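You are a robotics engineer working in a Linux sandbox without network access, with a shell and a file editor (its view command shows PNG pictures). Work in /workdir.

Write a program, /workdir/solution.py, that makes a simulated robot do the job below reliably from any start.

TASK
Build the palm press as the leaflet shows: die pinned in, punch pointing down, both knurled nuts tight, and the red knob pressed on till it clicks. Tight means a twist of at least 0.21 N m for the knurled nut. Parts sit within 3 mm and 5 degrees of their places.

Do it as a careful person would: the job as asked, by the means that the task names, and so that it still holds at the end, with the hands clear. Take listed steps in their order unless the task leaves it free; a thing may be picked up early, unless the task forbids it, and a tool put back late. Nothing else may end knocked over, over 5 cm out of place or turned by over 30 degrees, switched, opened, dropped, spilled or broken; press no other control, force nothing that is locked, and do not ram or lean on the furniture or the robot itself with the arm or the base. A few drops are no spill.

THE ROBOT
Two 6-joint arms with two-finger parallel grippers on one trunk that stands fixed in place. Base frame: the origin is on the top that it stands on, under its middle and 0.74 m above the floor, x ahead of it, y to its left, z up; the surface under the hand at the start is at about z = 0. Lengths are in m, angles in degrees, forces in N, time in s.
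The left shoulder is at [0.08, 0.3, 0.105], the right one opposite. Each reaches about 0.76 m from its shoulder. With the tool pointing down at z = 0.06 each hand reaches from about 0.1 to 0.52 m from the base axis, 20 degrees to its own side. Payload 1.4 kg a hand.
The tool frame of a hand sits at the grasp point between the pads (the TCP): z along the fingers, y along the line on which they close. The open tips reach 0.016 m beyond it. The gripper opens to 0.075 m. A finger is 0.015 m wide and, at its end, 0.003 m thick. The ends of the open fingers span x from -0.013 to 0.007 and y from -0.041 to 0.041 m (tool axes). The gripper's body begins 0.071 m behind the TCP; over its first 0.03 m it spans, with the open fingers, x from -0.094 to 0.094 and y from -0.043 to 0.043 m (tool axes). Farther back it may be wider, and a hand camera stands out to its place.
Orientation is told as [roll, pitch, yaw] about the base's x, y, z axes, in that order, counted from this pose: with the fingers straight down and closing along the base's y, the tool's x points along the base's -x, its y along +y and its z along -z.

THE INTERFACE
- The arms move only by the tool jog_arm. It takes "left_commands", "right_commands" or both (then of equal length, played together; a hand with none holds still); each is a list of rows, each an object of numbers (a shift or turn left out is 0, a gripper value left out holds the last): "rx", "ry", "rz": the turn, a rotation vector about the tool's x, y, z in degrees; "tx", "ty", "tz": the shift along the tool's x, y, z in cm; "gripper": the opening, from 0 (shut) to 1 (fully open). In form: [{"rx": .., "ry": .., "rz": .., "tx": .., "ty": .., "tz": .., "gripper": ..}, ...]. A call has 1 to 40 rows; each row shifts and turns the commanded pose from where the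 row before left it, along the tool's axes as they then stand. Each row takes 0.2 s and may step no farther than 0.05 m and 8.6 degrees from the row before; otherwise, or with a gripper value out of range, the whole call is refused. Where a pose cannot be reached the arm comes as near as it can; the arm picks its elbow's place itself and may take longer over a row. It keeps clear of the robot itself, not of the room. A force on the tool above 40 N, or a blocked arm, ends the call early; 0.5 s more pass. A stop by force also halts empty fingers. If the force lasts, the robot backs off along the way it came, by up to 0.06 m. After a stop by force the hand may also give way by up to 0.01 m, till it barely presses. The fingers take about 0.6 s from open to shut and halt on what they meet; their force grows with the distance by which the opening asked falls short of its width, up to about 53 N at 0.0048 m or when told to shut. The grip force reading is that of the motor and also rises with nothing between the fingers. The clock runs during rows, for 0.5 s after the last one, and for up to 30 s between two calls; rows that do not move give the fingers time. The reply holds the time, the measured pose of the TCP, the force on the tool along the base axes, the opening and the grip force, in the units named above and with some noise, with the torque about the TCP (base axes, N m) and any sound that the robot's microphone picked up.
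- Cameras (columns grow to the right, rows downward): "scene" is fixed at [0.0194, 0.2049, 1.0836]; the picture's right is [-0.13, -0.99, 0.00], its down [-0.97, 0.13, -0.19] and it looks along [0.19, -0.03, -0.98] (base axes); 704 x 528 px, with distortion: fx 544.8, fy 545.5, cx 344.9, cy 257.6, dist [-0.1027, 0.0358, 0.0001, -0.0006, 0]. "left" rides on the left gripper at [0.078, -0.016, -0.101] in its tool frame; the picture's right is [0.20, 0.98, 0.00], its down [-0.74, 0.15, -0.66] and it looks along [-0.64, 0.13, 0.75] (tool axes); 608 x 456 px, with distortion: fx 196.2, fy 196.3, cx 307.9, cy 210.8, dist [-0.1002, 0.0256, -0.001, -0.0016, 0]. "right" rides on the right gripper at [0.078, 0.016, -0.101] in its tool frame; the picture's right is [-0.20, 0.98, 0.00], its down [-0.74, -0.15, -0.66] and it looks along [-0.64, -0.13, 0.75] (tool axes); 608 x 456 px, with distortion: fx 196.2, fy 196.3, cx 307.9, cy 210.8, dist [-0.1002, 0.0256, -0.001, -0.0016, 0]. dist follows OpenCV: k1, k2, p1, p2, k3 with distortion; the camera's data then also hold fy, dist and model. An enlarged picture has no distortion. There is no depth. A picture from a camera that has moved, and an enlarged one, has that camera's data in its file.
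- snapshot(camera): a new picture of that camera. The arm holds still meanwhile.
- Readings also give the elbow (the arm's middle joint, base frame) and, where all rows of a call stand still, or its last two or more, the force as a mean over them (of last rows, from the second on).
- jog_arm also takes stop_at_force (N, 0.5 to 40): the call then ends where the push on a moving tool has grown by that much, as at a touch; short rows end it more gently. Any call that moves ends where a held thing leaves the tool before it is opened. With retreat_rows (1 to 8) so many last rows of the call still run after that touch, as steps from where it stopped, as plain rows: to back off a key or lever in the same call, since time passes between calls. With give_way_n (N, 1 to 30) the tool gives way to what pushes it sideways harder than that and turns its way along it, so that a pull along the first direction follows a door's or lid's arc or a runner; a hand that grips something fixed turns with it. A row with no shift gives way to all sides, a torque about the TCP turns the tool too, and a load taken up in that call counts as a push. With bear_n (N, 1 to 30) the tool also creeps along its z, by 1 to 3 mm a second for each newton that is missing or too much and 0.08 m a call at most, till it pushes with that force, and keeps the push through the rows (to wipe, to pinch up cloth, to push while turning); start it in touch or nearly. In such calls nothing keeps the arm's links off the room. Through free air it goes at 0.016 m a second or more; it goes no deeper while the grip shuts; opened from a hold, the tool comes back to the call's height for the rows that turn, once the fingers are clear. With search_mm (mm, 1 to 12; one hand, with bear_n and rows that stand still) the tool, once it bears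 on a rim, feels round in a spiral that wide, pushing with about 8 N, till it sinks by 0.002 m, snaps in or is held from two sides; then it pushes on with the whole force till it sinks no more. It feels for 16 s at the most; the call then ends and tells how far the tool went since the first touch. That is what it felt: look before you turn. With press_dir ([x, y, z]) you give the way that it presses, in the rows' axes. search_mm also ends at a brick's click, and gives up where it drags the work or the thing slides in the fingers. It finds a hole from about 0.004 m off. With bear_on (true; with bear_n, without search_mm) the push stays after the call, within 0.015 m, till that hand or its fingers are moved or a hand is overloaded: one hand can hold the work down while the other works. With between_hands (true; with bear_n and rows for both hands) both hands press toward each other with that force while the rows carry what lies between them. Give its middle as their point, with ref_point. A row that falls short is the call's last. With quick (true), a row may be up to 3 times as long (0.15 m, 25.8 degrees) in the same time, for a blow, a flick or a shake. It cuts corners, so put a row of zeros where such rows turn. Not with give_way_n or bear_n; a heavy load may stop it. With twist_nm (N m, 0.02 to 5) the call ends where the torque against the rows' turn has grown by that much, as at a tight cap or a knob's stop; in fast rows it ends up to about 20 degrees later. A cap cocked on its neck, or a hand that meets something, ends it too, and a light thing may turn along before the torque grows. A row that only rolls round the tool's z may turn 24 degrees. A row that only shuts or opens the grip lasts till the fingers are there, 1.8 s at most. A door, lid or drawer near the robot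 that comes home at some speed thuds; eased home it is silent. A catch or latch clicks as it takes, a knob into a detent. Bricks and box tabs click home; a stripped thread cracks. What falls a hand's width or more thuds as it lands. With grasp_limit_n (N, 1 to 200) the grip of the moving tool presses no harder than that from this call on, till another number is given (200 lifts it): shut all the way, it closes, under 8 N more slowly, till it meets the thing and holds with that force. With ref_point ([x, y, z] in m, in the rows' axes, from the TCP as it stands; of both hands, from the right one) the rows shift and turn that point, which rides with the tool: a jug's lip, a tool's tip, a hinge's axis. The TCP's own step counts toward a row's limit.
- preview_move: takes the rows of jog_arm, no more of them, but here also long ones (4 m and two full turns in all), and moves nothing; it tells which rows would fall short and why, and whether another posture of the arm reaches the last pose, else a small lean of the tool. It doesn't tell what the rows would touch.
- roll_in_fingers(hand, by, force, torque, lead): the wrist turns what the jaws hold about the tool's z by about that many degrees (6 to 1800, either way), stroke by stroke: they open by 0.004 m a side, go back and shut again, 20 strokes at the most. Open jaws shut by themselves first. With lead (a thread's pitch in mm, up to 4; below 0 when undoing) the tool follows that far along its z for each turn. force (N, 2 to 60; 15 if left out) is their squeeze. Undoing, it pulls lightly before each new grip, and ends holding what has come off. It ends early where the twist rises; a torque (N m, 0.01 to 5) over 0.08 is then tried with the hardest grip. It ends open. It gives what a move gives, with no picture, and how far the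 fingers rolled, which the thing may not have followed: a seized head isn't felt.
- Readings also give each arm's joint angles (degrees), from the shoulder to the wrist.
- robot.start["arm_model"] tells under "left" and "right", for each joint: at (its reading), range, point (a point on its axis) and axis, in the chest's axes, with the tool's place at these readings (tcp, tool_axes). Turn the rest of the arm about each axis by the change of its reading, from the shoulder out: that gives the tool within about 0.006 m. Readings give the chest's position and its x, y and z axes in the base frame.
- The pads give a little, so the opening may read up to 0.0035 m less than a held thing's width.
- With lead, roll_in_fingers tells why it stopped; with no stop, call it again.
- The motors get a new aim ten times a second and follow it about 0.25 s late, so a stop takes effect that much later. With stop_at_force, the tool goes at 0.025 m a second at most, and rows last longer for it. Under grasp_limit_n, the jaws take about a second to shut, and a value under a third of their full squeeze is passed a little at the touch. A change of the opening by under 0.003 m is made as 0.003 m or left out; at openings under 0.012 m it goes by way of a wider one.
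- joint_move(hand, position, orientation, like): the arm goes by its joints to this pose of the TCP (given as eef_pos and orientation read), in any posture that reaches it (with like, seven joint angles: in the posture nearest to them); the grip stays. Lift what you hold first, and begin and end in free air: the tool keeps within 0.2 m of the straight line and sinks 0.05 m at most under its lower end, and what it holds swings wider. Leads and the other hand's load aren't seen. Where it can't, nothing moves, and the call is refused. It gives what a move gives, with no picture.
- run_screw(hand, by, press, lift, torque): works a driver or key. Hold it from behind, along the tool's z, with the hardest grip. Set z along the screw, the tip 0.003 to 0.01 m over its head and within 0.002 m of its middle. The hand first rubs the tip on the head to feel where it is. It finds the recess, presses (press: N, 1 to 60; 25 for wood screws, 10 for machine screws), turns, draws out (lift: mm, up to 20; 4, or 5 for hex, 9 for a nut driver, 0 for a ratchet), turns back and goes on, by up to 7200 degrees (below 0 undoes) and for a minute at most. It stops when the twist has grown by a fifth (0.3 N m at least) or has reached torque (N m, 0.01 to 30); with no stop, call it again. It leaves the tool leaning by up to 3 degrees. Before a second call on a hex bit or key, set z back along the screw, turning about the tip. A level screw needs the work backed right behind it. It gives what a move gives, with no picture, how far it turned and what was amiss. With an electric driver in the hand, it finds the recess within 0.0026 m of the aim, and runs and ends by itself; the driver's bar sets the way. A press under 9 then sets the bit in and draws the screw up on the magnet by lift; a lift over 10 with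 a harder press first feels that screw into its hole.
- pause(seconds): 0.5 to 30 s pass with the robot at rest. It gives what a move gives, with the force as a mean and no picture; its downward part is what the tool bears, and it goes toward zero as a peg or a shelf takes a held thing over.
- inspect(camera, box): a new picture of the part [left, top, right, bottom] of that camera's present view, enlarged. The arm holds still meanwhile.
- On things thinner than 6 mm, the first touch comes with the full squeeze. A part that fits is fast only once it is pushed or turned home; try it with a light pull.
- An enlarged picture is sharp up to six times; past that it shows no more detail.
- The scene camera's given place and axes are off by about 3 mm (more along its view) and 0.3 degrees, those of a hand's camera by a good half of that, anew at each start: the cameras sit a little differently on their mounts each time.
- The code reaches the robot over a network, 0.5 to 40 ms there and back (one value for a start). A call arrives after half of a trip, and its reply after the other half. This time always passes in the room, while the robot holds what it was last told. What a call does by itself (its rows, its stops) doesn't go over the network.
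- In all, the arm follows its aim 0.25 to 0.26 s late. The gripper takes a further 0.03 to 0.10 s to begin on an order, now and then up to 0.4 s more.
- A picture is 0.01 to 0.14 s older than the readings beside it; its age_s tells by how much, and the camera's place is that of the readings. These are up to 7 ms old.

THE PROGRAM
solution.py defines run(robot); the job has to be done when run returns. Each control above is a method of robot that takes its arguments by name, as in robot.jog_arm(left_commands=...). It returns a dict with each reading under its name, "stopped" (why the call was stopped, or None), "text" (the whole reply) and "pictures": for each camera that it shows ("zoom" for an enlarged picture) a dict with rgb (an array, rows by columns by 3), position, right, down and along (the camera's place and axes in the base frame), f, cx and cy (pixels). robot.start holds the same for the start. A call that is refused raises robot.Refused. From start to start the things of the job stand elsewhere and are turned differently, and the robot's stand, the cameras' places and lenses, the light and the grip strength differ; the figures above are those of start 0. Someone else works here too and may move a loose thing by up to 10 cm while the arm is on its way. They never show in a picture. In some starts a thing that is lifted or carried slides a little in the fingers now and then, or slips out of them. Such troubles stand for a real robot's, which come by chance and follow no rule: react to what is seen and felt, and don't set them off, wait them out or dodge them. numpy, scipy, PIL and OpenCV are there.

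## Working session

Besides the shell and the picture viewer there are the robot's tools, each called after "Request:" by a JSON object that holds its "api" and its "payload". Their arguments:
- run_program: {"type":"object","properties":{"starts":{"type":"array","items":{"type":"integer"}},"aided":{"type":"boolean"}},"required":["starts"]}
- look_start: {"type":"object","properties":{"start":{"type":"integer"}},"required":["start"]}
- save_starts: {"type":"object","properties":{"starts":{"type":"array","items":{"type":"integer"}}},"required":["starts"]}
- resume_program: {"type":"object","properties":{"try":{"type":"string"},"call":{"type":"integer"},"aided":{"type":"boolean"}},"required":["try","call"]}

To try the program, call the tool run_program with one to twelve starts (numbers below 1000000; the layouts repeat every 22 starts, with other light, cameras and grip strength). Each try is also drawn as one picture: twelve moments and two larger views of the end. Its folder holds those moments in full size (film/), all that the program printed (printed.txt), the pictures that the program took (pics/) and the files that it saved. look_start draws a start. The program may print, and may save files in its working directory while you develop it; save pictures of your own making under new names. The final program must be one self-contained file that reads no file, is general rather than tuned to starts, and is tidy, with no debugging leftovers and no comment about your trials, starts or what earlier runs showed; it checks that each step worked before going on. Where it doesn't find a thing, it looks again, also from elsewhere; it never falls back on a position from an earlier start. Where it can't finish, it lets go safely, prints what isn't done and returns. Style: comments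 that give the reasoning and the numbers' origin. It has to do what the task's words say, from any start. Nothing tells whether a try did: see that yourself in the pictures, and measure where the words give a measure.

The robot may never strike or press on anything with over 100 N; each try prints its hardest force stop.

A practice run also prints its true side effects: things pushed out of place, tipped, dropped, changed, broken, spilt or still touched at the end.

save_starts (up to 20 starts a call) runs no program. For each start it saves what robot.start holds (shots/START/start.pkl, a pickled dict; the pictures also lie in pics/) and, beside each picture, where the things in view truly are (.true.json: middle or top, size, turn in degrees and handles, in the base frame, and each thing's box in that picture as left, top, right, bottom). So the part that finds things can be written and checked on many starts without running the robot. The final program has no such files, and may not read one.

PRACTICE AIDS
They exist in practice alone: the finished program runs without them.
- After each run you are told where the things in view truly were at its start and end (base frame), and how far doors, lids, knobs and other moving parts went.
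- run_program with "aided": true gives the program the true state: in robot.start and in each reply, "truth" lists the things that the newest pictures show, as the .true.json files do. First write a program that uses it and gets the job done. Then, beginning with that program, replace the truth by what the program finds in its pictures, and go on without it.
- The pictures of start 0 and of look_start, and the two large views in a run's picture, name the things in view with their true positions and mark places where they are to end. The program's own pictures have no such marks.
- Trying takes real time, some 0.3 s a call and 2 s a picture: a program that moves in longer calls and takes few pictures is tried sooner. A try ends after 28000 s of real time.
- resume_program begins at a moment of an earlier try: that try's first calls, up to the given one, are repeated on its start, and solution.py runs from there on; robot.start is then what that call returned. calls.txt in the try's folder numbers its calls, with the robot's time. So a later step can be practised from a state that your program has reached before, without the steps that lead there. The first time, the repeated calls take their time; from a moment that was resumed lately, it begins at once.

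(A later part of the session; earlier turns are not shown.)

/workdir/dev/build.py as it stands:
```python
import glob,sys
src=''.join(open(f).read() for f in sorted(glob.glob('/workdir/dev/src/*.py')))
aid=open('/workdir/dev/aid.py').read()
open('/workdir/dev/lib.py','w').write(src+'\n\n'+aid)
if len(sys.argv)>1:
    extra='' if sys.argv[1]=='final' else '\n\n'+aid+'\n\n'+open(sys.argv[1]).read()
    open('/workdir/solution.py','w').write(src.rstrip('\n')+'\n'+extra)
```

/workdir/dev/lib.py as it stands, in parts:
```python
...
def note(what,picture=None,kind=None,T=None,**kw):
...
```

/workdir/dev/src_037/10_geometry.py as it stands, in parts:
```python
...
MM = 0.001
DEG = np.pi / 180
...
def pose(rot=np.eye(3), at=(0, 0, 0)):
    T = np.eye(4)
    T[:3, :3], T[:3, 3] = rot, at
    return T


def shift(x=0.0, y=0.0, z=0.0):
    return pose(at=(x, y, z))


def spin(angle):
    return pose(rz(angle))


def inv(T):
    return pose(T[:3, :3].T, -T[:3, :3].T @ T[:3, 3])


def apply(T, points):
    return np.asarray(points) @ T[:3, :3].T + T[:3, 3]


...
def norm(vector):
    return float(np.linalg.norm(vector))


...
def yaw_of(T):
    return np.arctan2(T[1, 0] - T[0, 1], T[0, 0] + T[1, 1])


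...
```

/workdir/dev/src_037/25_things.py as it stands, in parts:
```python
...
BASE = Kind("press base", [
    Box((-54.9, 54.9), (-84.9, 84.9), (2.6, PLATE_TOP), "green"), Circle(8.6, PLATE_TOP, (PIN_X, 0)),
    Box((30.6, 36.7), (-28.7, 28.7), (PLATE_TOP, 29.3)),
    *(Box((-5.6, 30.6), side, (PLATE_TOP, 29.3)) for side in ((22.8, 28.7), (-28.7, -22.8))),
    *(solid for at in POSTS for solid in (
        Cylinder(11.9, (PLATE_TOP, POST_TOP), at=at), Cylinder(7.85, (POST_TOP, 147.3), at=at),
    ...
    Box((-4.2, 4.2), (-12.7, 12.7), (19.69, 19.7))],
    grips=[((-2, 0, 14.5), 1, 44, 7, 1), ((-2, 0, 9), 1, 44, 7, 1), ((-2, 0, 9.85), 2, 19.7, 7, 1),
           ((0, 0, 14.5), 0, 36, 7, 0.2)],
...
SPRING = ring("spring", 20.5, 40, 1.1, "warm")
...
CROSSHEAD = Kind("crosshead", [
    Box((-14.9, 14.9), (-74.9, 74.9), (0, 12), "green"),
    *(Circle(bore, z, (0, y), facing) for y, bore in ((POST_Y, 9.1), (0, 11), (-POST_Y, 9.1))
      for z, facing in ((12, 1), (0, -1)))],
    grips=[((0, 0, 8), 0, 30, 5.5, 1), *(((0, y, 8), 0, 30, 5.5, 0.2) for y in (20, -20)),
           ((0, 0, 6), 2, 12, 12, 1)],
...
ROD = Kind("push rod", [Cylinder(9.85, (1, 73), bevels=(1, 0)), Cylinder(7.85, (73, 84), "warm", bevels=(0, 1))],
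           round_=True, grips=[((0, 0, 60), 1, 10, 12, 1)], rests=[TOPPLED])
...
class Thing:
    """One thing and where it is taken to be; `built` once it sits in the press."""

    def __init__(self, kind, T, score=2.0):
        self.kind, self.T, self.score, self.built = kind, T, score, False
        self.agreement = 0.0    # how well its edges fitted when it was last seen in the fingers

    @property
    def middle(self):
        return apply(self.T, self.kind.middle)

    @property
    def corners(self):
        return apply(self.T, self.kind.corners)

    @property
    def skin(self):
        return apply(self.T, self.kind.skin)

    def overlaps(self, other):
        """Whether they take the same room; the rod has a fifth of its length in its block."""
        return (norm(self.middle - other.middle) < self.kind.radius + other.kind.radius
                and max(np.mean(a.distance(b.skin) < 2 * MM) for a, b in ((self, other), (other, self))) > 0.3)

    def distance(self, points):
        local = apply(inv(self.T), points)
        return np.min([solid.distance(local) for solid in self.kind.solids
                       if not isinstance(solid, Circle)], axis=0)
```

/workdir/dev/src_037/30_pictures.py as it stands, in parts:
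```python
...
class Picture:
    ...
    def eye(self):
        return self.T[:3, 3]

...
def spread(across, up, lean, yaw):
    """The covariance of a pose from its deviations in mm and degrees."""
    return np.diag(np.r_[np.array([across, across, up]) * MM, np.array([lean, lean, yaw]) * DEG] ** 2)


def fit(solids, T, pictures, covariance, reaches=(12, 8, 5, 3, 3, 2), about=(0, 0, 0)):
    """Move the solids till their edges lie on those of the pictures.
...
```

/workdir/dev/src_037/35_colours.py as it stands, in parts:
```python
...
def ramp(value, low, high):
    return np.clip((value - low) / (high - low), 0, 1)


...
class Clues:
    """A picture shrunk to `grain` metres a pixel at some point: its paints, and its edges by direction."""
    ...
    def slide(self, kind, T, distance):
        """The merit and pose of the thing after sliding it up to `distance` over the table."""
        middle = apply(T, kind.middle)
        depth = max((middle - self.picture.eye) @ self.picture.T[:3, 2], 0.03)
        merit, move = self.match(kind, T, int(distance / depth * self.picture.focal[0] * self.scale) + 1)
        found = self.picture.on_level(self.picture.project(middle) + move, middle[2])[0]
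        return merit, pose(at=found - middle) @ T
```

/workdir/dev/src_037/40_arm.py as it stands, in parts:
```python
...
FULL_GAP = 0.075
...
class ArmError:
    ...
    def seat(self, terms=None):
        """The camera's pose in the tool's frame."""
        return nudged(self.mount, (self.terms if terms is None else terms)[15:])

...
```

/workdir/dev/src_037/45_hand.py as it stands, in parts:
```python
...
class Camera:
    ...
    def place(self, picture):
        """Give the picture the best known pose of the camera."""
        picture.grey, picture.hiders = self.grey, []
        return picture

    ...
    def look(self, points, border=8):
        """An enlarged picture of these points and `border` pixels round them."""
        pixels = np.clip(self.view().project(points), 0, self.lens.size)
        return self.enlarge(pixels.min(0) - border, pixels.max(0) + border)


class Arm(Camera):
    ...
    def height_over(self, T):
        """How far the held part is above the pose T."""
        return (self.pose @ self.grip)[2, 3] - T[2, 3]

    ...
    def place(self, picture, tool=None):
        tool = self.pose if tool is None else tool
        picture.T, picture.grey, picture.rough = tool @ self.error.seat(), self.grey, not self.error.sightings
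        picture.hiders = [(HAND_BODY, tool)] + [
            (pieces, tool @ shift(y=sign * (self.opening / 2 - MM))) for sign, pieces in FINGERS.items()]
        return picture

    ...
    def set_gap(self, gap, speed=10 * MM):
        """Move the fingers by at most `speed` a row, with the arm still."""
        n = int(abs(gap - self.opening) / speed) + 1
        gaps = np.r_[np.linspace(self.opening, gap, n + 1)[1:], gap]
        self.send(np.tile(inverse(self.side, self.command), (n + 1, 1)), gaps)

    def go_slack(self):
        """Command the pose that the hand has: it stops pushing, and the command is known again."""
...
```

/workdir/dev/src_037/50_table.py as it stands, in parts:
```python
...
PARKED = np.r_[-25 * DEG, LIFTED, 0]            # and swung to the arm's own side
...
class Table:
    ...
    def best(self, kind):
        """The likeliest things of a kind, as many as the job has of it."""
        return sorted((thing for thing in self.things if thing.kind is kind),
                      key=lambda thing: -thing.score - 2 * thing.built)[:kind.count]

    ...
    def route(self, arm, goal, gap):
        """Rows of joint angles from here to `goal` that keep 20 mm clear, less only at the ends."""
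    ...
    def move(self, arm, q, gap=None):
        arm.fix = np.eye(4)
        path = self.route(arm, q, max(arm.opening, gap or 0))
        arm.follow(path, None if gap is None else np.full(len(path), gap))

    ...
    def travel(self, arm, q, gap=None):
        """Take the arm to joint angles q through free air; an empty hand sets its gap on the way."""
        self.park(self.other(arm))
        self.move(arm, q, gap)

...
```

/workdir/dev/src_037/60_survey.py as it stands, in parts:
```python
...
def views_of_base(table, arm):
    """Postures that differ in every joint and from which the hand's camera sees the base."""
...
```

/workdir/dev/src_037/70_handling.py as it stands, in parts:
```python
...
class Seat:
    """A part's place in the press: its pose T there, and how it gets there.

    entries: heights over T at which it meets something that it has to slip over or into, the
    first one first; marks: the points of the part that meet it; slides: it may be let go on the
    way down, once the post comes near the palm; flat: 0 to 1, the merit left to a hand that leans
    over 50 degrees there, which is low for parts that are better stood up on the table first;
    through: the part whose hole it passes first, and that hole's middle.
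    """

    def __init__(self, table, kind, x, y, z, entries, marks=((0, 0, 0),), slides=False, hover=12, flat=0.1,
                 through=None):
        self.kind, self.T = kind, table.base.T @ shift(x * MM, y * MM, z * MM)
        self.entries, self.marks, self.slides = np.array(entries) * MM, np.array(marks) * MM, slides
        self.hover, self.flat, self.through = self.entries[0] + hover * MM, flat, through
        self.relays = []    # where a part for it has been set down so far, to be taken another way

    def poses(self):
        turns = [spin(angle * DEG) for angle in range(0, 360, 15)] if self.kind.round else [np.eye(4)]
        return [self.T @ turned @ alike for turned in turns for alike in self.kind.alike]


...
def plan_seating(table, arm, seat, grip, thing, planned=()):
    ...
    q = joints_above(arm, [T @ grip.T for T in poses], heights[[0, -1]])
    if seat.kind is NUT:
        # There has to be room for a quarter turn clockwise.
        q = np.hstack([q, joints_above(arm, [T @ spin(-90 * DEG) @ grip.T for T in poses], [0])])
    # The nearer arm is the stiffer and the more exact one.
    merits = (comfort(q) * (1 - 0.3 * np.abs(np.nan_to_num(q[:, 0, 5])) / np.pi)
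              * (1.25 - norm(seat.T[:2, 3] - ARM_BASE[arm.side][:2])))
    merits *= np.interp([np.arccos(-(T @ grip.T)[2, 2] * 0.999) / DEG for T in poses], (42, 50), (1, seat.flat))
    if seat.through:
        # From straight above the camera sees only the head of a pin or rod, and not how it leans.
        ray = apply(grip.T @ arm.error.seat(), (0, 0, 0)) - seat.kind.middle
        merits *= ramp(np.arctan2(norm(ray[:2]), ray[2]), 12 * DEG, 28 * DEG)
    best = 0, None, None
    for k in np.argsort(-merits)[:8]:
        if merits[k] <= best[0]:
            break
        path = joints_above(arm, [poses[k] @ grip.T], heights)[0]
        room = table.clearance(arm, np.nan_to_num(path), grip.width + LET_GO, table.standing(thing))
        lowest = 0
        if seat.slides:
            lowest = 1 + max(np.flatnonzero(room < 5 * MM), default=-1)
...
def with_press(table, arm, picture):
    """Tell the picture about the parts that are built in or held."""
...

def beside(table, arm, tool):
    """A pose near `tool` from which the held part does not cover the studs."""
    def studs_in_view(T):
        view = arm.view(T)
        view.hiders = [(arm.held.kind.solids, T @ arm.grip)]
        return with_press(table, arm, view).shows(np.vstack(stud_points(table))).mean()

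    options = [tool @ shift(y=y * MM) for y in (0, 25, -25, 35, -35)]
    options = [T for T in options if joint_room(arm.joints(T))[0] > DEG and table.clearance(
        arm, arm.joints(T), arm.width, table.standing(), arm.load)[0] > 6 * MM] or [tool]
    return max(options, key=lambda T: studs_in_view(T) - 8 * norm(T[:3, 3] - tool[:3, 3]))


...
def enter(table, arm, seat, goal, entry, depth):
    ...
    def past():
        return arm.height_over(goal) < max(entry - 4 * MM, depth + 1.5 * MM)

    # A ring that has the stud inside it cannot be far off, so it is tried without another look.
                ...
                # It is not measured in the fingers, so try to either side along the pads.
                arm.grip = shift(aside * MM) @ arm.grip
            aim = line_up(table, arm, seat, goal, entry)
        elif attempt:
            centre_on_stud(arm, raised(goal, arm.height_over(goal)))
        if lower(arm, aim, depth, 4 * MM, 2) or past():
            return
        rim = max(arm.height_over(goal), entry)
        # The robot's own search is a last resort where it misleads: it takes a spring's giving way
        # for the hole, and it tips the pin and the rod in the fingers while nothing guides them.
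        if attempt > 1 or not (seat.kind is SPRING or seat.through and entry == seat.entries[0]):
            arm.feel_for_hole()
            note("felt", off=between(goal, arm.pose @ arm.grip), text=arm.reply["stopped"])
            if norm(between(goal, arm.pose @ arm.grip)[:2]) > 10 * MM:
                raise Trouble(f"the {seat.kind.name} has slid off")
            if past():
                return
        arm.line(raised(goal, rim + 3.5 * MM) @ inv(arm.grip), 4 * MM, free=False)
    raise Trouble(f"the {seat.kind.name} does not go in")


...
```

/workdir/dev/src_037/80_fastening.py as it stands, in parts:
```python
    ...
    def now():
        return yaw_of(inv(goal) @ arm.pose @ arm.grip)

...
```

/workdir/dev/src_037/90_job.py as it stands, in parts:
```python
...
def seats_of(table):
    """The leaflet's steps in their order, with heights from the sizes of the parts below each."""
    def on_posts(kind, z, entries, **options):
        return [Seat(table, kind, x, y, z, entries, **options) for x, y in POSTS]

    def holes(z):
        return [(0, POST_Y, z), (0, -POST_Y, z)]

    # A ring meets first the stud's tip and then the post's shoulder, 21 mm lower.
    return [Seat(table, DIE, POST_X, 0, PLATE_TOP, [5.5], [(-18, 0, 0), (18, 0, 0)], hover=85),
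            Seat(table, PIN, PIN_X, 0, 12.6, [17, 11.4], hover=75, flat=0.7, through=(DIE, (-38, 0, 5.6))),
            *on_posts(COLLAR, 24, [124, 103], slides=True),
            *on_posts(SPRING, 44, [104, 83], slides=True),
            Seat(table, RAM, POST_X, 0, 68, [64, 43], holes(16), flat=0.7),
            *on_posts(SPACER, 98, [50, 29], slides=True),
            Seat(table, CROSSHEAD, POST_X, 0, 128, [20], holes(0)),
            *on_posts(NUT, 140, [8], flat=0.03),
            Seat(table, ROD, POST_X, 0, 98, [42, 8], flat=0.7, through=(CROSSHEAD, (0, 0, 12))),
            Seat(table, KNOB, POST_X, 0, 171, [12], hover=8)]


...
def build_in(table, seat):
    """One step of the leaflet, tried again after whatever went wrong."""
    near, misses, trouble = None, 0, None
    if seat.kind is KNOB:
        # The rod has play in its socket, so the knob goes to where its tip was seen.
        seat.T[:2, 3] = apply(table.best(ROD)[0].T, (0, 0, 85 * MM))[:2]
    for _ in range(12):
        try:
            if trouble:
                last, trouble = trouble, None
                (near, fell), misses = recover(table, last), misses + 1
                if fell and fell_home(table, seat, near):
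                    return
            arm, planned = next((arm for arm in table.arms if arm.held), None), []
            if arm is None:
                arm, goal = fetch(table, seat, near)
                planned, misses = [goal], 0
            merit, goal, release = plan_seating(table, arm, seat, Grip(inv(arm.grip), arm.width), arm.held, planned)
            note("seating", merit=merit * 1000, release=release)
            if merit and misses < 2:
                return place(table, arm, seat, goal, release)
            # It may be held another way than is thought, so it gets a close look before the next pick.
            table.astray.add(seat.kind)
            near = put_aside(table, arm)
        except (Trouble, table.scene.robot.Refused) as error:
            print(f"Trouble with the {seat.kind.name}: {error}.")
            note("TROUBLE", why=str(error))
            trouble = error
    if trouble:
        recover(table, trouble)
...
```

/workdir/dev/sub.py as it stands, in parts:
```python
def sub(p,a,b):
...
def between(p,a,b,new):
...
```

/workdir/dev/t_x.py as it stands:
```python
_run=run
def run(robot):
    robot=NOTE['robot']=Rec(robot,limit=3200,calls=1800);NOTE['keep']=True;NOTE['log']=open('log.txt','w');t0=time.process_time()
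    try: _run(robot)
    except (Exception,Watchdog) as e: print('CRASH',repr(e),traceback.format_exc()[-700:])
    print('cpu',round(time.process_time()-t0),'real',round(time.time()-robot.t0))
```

```bash
cd /workdir/dev; cat sub.py; cat > e20.py <<'E'
from sub import *
sub('50','''        arm.fix = np.eye(4)
        path = self.route(''','''        if np.abs(arm.q - PARKED).max() < 5 * DEG:
            arm.go_slack()      # a stop of the other arm resets this one's command as well
        arm.fix = np.eye(4)
        path = self.route(''')
sub('45','''        """Move the fingers by at most `speed` a row, with the arm still."""
        n = int(abs(gap - self.opening) / speed) + 1
''','''        """Move the fingers by `speed` or a little more a row, with the arm still.

        A step of under 3 mm would be left out, or be made by way of a wider opening.
        """
        n = max(int(abs(gap - self.opening) / speed), 1)
''')
sub('25','grips=[((-2, 0, 14.5), 1, 44, 7, 1),','grips=[((-2, 0, 14.5), 1, 44, 6, 1),')
sub('70','''        return arm.height_over(goal) < max(entry - 4 * MM, depth + 1.5 * MM)
''','''        # The die is inside its fence well before it is down, where the fingertips may rest on the rails.
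        return arm.height_over(goal) < max(entry - 4 * MM, depth + 1.5 * MM, 3.5 * MM)
''')
sub('70','''        # The robot's own search is a last resort where it misleads: it takes a spring's giving way
        # for the hole, and it tips the pin and the rod in the fingers while nothing guides them.
        if attempt > 1 or not (seat.kind is SPRING or seat.through and entry == seat.entries[0]):
''','''        # The robot's own search is a last resort where it misleads: it takes a spring's giving way
        # for the hole, and it tips the pin and the rod in the fingers while nothing guides them.
        # The crosshead it would only cock on one of the studs.
        misleads = seat.kind is SPRING or seat.through and entry == seat.entries[0]
        if seat.kind is not CROSSHEAD and (attempt > 1 or not misleads):
''')
sub('70','''    if seat.through:
        # From straight above the camera sees only the head of a pin or rod, and not how it leans.
        ray = apply(grip.T @ arm.error.seat(), (0, 0, 0)) - seat.kind.middle
        merits *= ramp(np.arctan2(norm(ray[:2]), ray[2]), 12 * DEG, 28 * DEG)
''','''    if seat.kind.round and seat.kind is not SPRING:
        # A camera that looks along the axis does not see how the part leans in the fingers. Such a
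        # grip is useless for the pin and the rod, and a last resort for the others.
        ray = apply(grip.T @ arm.error.seat(), (0, 0, 0)) - seat.kind.middle
        merits *= np.interp(np.arctan2(norm(ray[:2]), abs(ray[2])) / DEG, (12, 28), (0 if seat.through else 0.12, 1))
''')
sub('70','''        self.kind, self.T = kind, table.base.T @ shift(x * MM, y * MM, z * MM)
''','''        self.kind, self.base, self.at = kind, table.base, np.array([x, y, z]) * MM
''')
sub('70','''    def poses(self):
        turns =''','''    @property
    def T(self):
        return self.base.T @ pose(at=self.at)

    def poses(self):
        turns =''')
sub('70','''    """A part's place in the press: its pose T there, and how it gets there.''','''    """A part's place in the press: its pose T there (x, y, z on the base), and how it gets there.''')
sub('70','''def beside(table, arm, tool):''','''def follow_base(table):
    """The base stands loose, and a part that jams can drag it along: see where it stands now."""
    base = table.base
    arm = min(table.arms, key=lambda arm: (arm.held is not None, norm(arm.pose[:3, 3] - base.middle)))
    for q in views_of_base(table, arm):
        table.travel(arm, q, FULL_GAP)
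        picture = with_press(table, arm, arm.look(base.corners, 25))
        slid = Clues(picture, base.middle, 2.5 * MM).slide(BASE, base.T, 30 * MM)[1]
        seen, agreement = max((fit(BASE.solids, T @ spin(yaw * DEG), [picture], spread(6, 1, 0.3, 4),
                                   (16, 10, 6, 4, 3, 2))[:2] for T in (base.T, slid) for yaw in (0, -5, 5)),
                              key=lambda result: result[1])
        note("follow", picture, BASE, seen, ag=agreement, moved=between(base.T, seen))
        if agreement > 0.5:
            move = shift(*seen[:2, 3]) @ spin(yaw_of(seen)) @ inv(base.T)
            # What moves no corner by 2 mm is as likely the arm's own error.
            if np.linalg.norm(apply(move, base.corners) - base.corners, axis=1).max() > 2 * MM:
                for thing in [base, *(thing for thing in table.things if thing.built)]:
                    thing.T = move @ thing.T
            return


def beside(table, arm, tool):''')
sub('90','hover=75, flat=0.7, through','hover=75, flat=0.3, through')
sub('90','[42, 8], flat=0.7, through','[42, 8], through')
sub('90','''    near, misses, trouble = None, 0, None
''','''    near, misses, trouble, at_press = None, 0, None, False
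''')
sub('90','''        seat.T[:2, 3] = apply(table.best(ROD)[0].T, (0, 0, 85 * MM))[:2]
''','''        seat.at[:2] = apply(inv(table.base.T) @ table.best(ROD)[0].T, (0, 0, 85 * MM))[:2]
''')
sub('90','''                    return
            arm, planned =''','''                    return
                if at_press and not fell:
                    at_press = False
                    follow_base(table)
            arm, planned =''')
sub('90','''            if merit and misses < 2:
                return place(''','''            if merit and misses < 2:
                at_press = True
                return place(''')
E
python3 e20.py && python3 build.py t_x.py && cat o_plan2.py && time python3 o_plan2.py 0 1 2 3 4 5 6 7 8 9 10 2>&1 | cut -c1-260 | tail -30
```

```text
def sub(p,a,b):
    p='/workdir/dev/'+p if p.endswith('.py') else __import__('glob').glob('/workdir/dev/src/%s*.py'%p)[0]
    s=open(p).read();assert s.count(a)==1,(p,s.count(a),a);open(p,'w').write(s.replace(a,b))
def between(p,a,b,new):
    "replace from the start of a up to (not including) b; b=None: to the end"
    p='/workdir/dev/'+p if p.endswith('.py') else __import__('glob').glob('/workdir/dev/src/%s*.py'%p)[0]
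    s=open(p).read();assert s.count(a)==1,(p,s.count(a),a);i=s.index(a);j=len(s) if b is None else s.index(b,i+1);open(p,'w').write(s[:i]+new+s[j:])
from lib import *
class R: Refused=Exception
def table_for(k):
    r=R();r.start=pickle.load(open('/workdir/shots/%d/start.pkl'%k,'rb'));tb=Table(r);L=layout(k)
    tb.things=[];base=None
    for t in L:
        x=from_truth(t);c=np.array(t['centre'])
        if x.kind is BASE: base=c[:2];continue
        if x.kind is RAM and t['tilt']>3:
            rest=RAM.rests[1 if t['tilt']>50 else 2];x.T=shift(*c[:2])@spin(t['yaw']*DEG+np.pi/2)@rest
        if not any(y.kind is x.kind and norm(y.middle-x.middle)<.01 for y in tb.things): tb.things.append(x)
    for t in L:
        for n,o in (('spool',(.35,.46)),('roll',(.34,-.35)),('rest',(.12,.21))):
            if base is None and n in t['name']: base=np.array(t['centre'][:2])-o
    if base is None: return None
    tb.base=Thing(BASE,shift(*base));tb.things+=[tb.base]+[Thing(w,shift(*base)) for w in WALLS]
    for a in tb.arms: a.q=PARKED.copy()
    return tb
if __name__=='__main__':
  for k in map(int,sys.argv[1:]):
    tb=table_for(k);s='';t0=time.time()
    if tb is None: print(k,'no base');continue
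    for seat in seats_of(tb):
        for n in range(5):
            loose=[t for t in tb.best(seat.kind) if not t.built];c={}
            if not loose: s+=' %s:missing'%seat.kind.name[:5];break
            plan,thing=max(((plan_direct(tb,t,t.T,seat,c),t) for t in loose),key=lambda p:p[0].merit);rel=Plan()
            if plan.merit<.12: rel,other=max(((plan_relay(tb,t,seat,c),t) for t in loose),key=lambda p:p[0].merit)
            if plan.merit>.3*rel.merit:
                if plan.merit<.3 or n or plan.grip.key[0]>1: s+=" %s:%.2f g%d t%d"%(seat.kind.name[:6],plan.merit,plan.grip.key[0],tilt_of(thing.T@plan.grip.T)/DEG)
                thing.T=plan.goal;thing.built=True;break
            if not rel.merit: s+=' %s:NONE'%seat.kind.name+str(thing.middle);break
            g=rel.goal;up=g[2,:3];s+=' [%s %s g%d t%d %.3f]'%(seat.kind.name[:6],rel.arm.side[0],rel.grip.key[0],tilt_of(other.T@rel.grip.T)/DEG,rel.merit)
            x=min([x[1] for x in ways_to_set_down(rel.arm,seat.kind,g,rel.grip)],key=lambda x:norm(x[2,:3]-up));other.T=shift(*apply(g,seat.kind.middle)[:2])@x
    print(k,s,'%.0fs'%(time.time()-t0),flush=True)
0  [die l g0 t10 0.965] die:0.52 g0 t10 [ram pl l g0 t-20 0.707] ram pl:0.80 g0 t20 17s
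1  [die l g0 t10 0.902] die:0.47 g0 t20 24s
2  [ram pl l g0 t-10 0.885] ram pl:0.83 g0 t20 11s
3  11s
4 no base
5  die p:missing [collar l g0 t-37 0.398] collar:0.68 g0 t20 25s
6  sprin:missing 6s
7  [die l g0 t10 0.900] die:0.47 g0 t20 8s
8  [collar l g0 t-10 0.872] collar:0.76 g0 t20 sprin:missing [knob r g0 t-20 0.839] knob:0.86 g0 t20 18s
9  [ram pl l g0 t0 0.924] ram pl:0.80 g0 t20 11s
10  14s
real	2m27.275s
user	2m26.206s
sys	0m0.241s
```

```bash
cd /workdir/dev; rm -rf src_038; cp -r src src_038; (python3 o_plan2.py 11 12 13 14 15 16 17 18 19 20 21 > /tmp/plan2.txt 2>&1 &)
```

```text
(no output)
```

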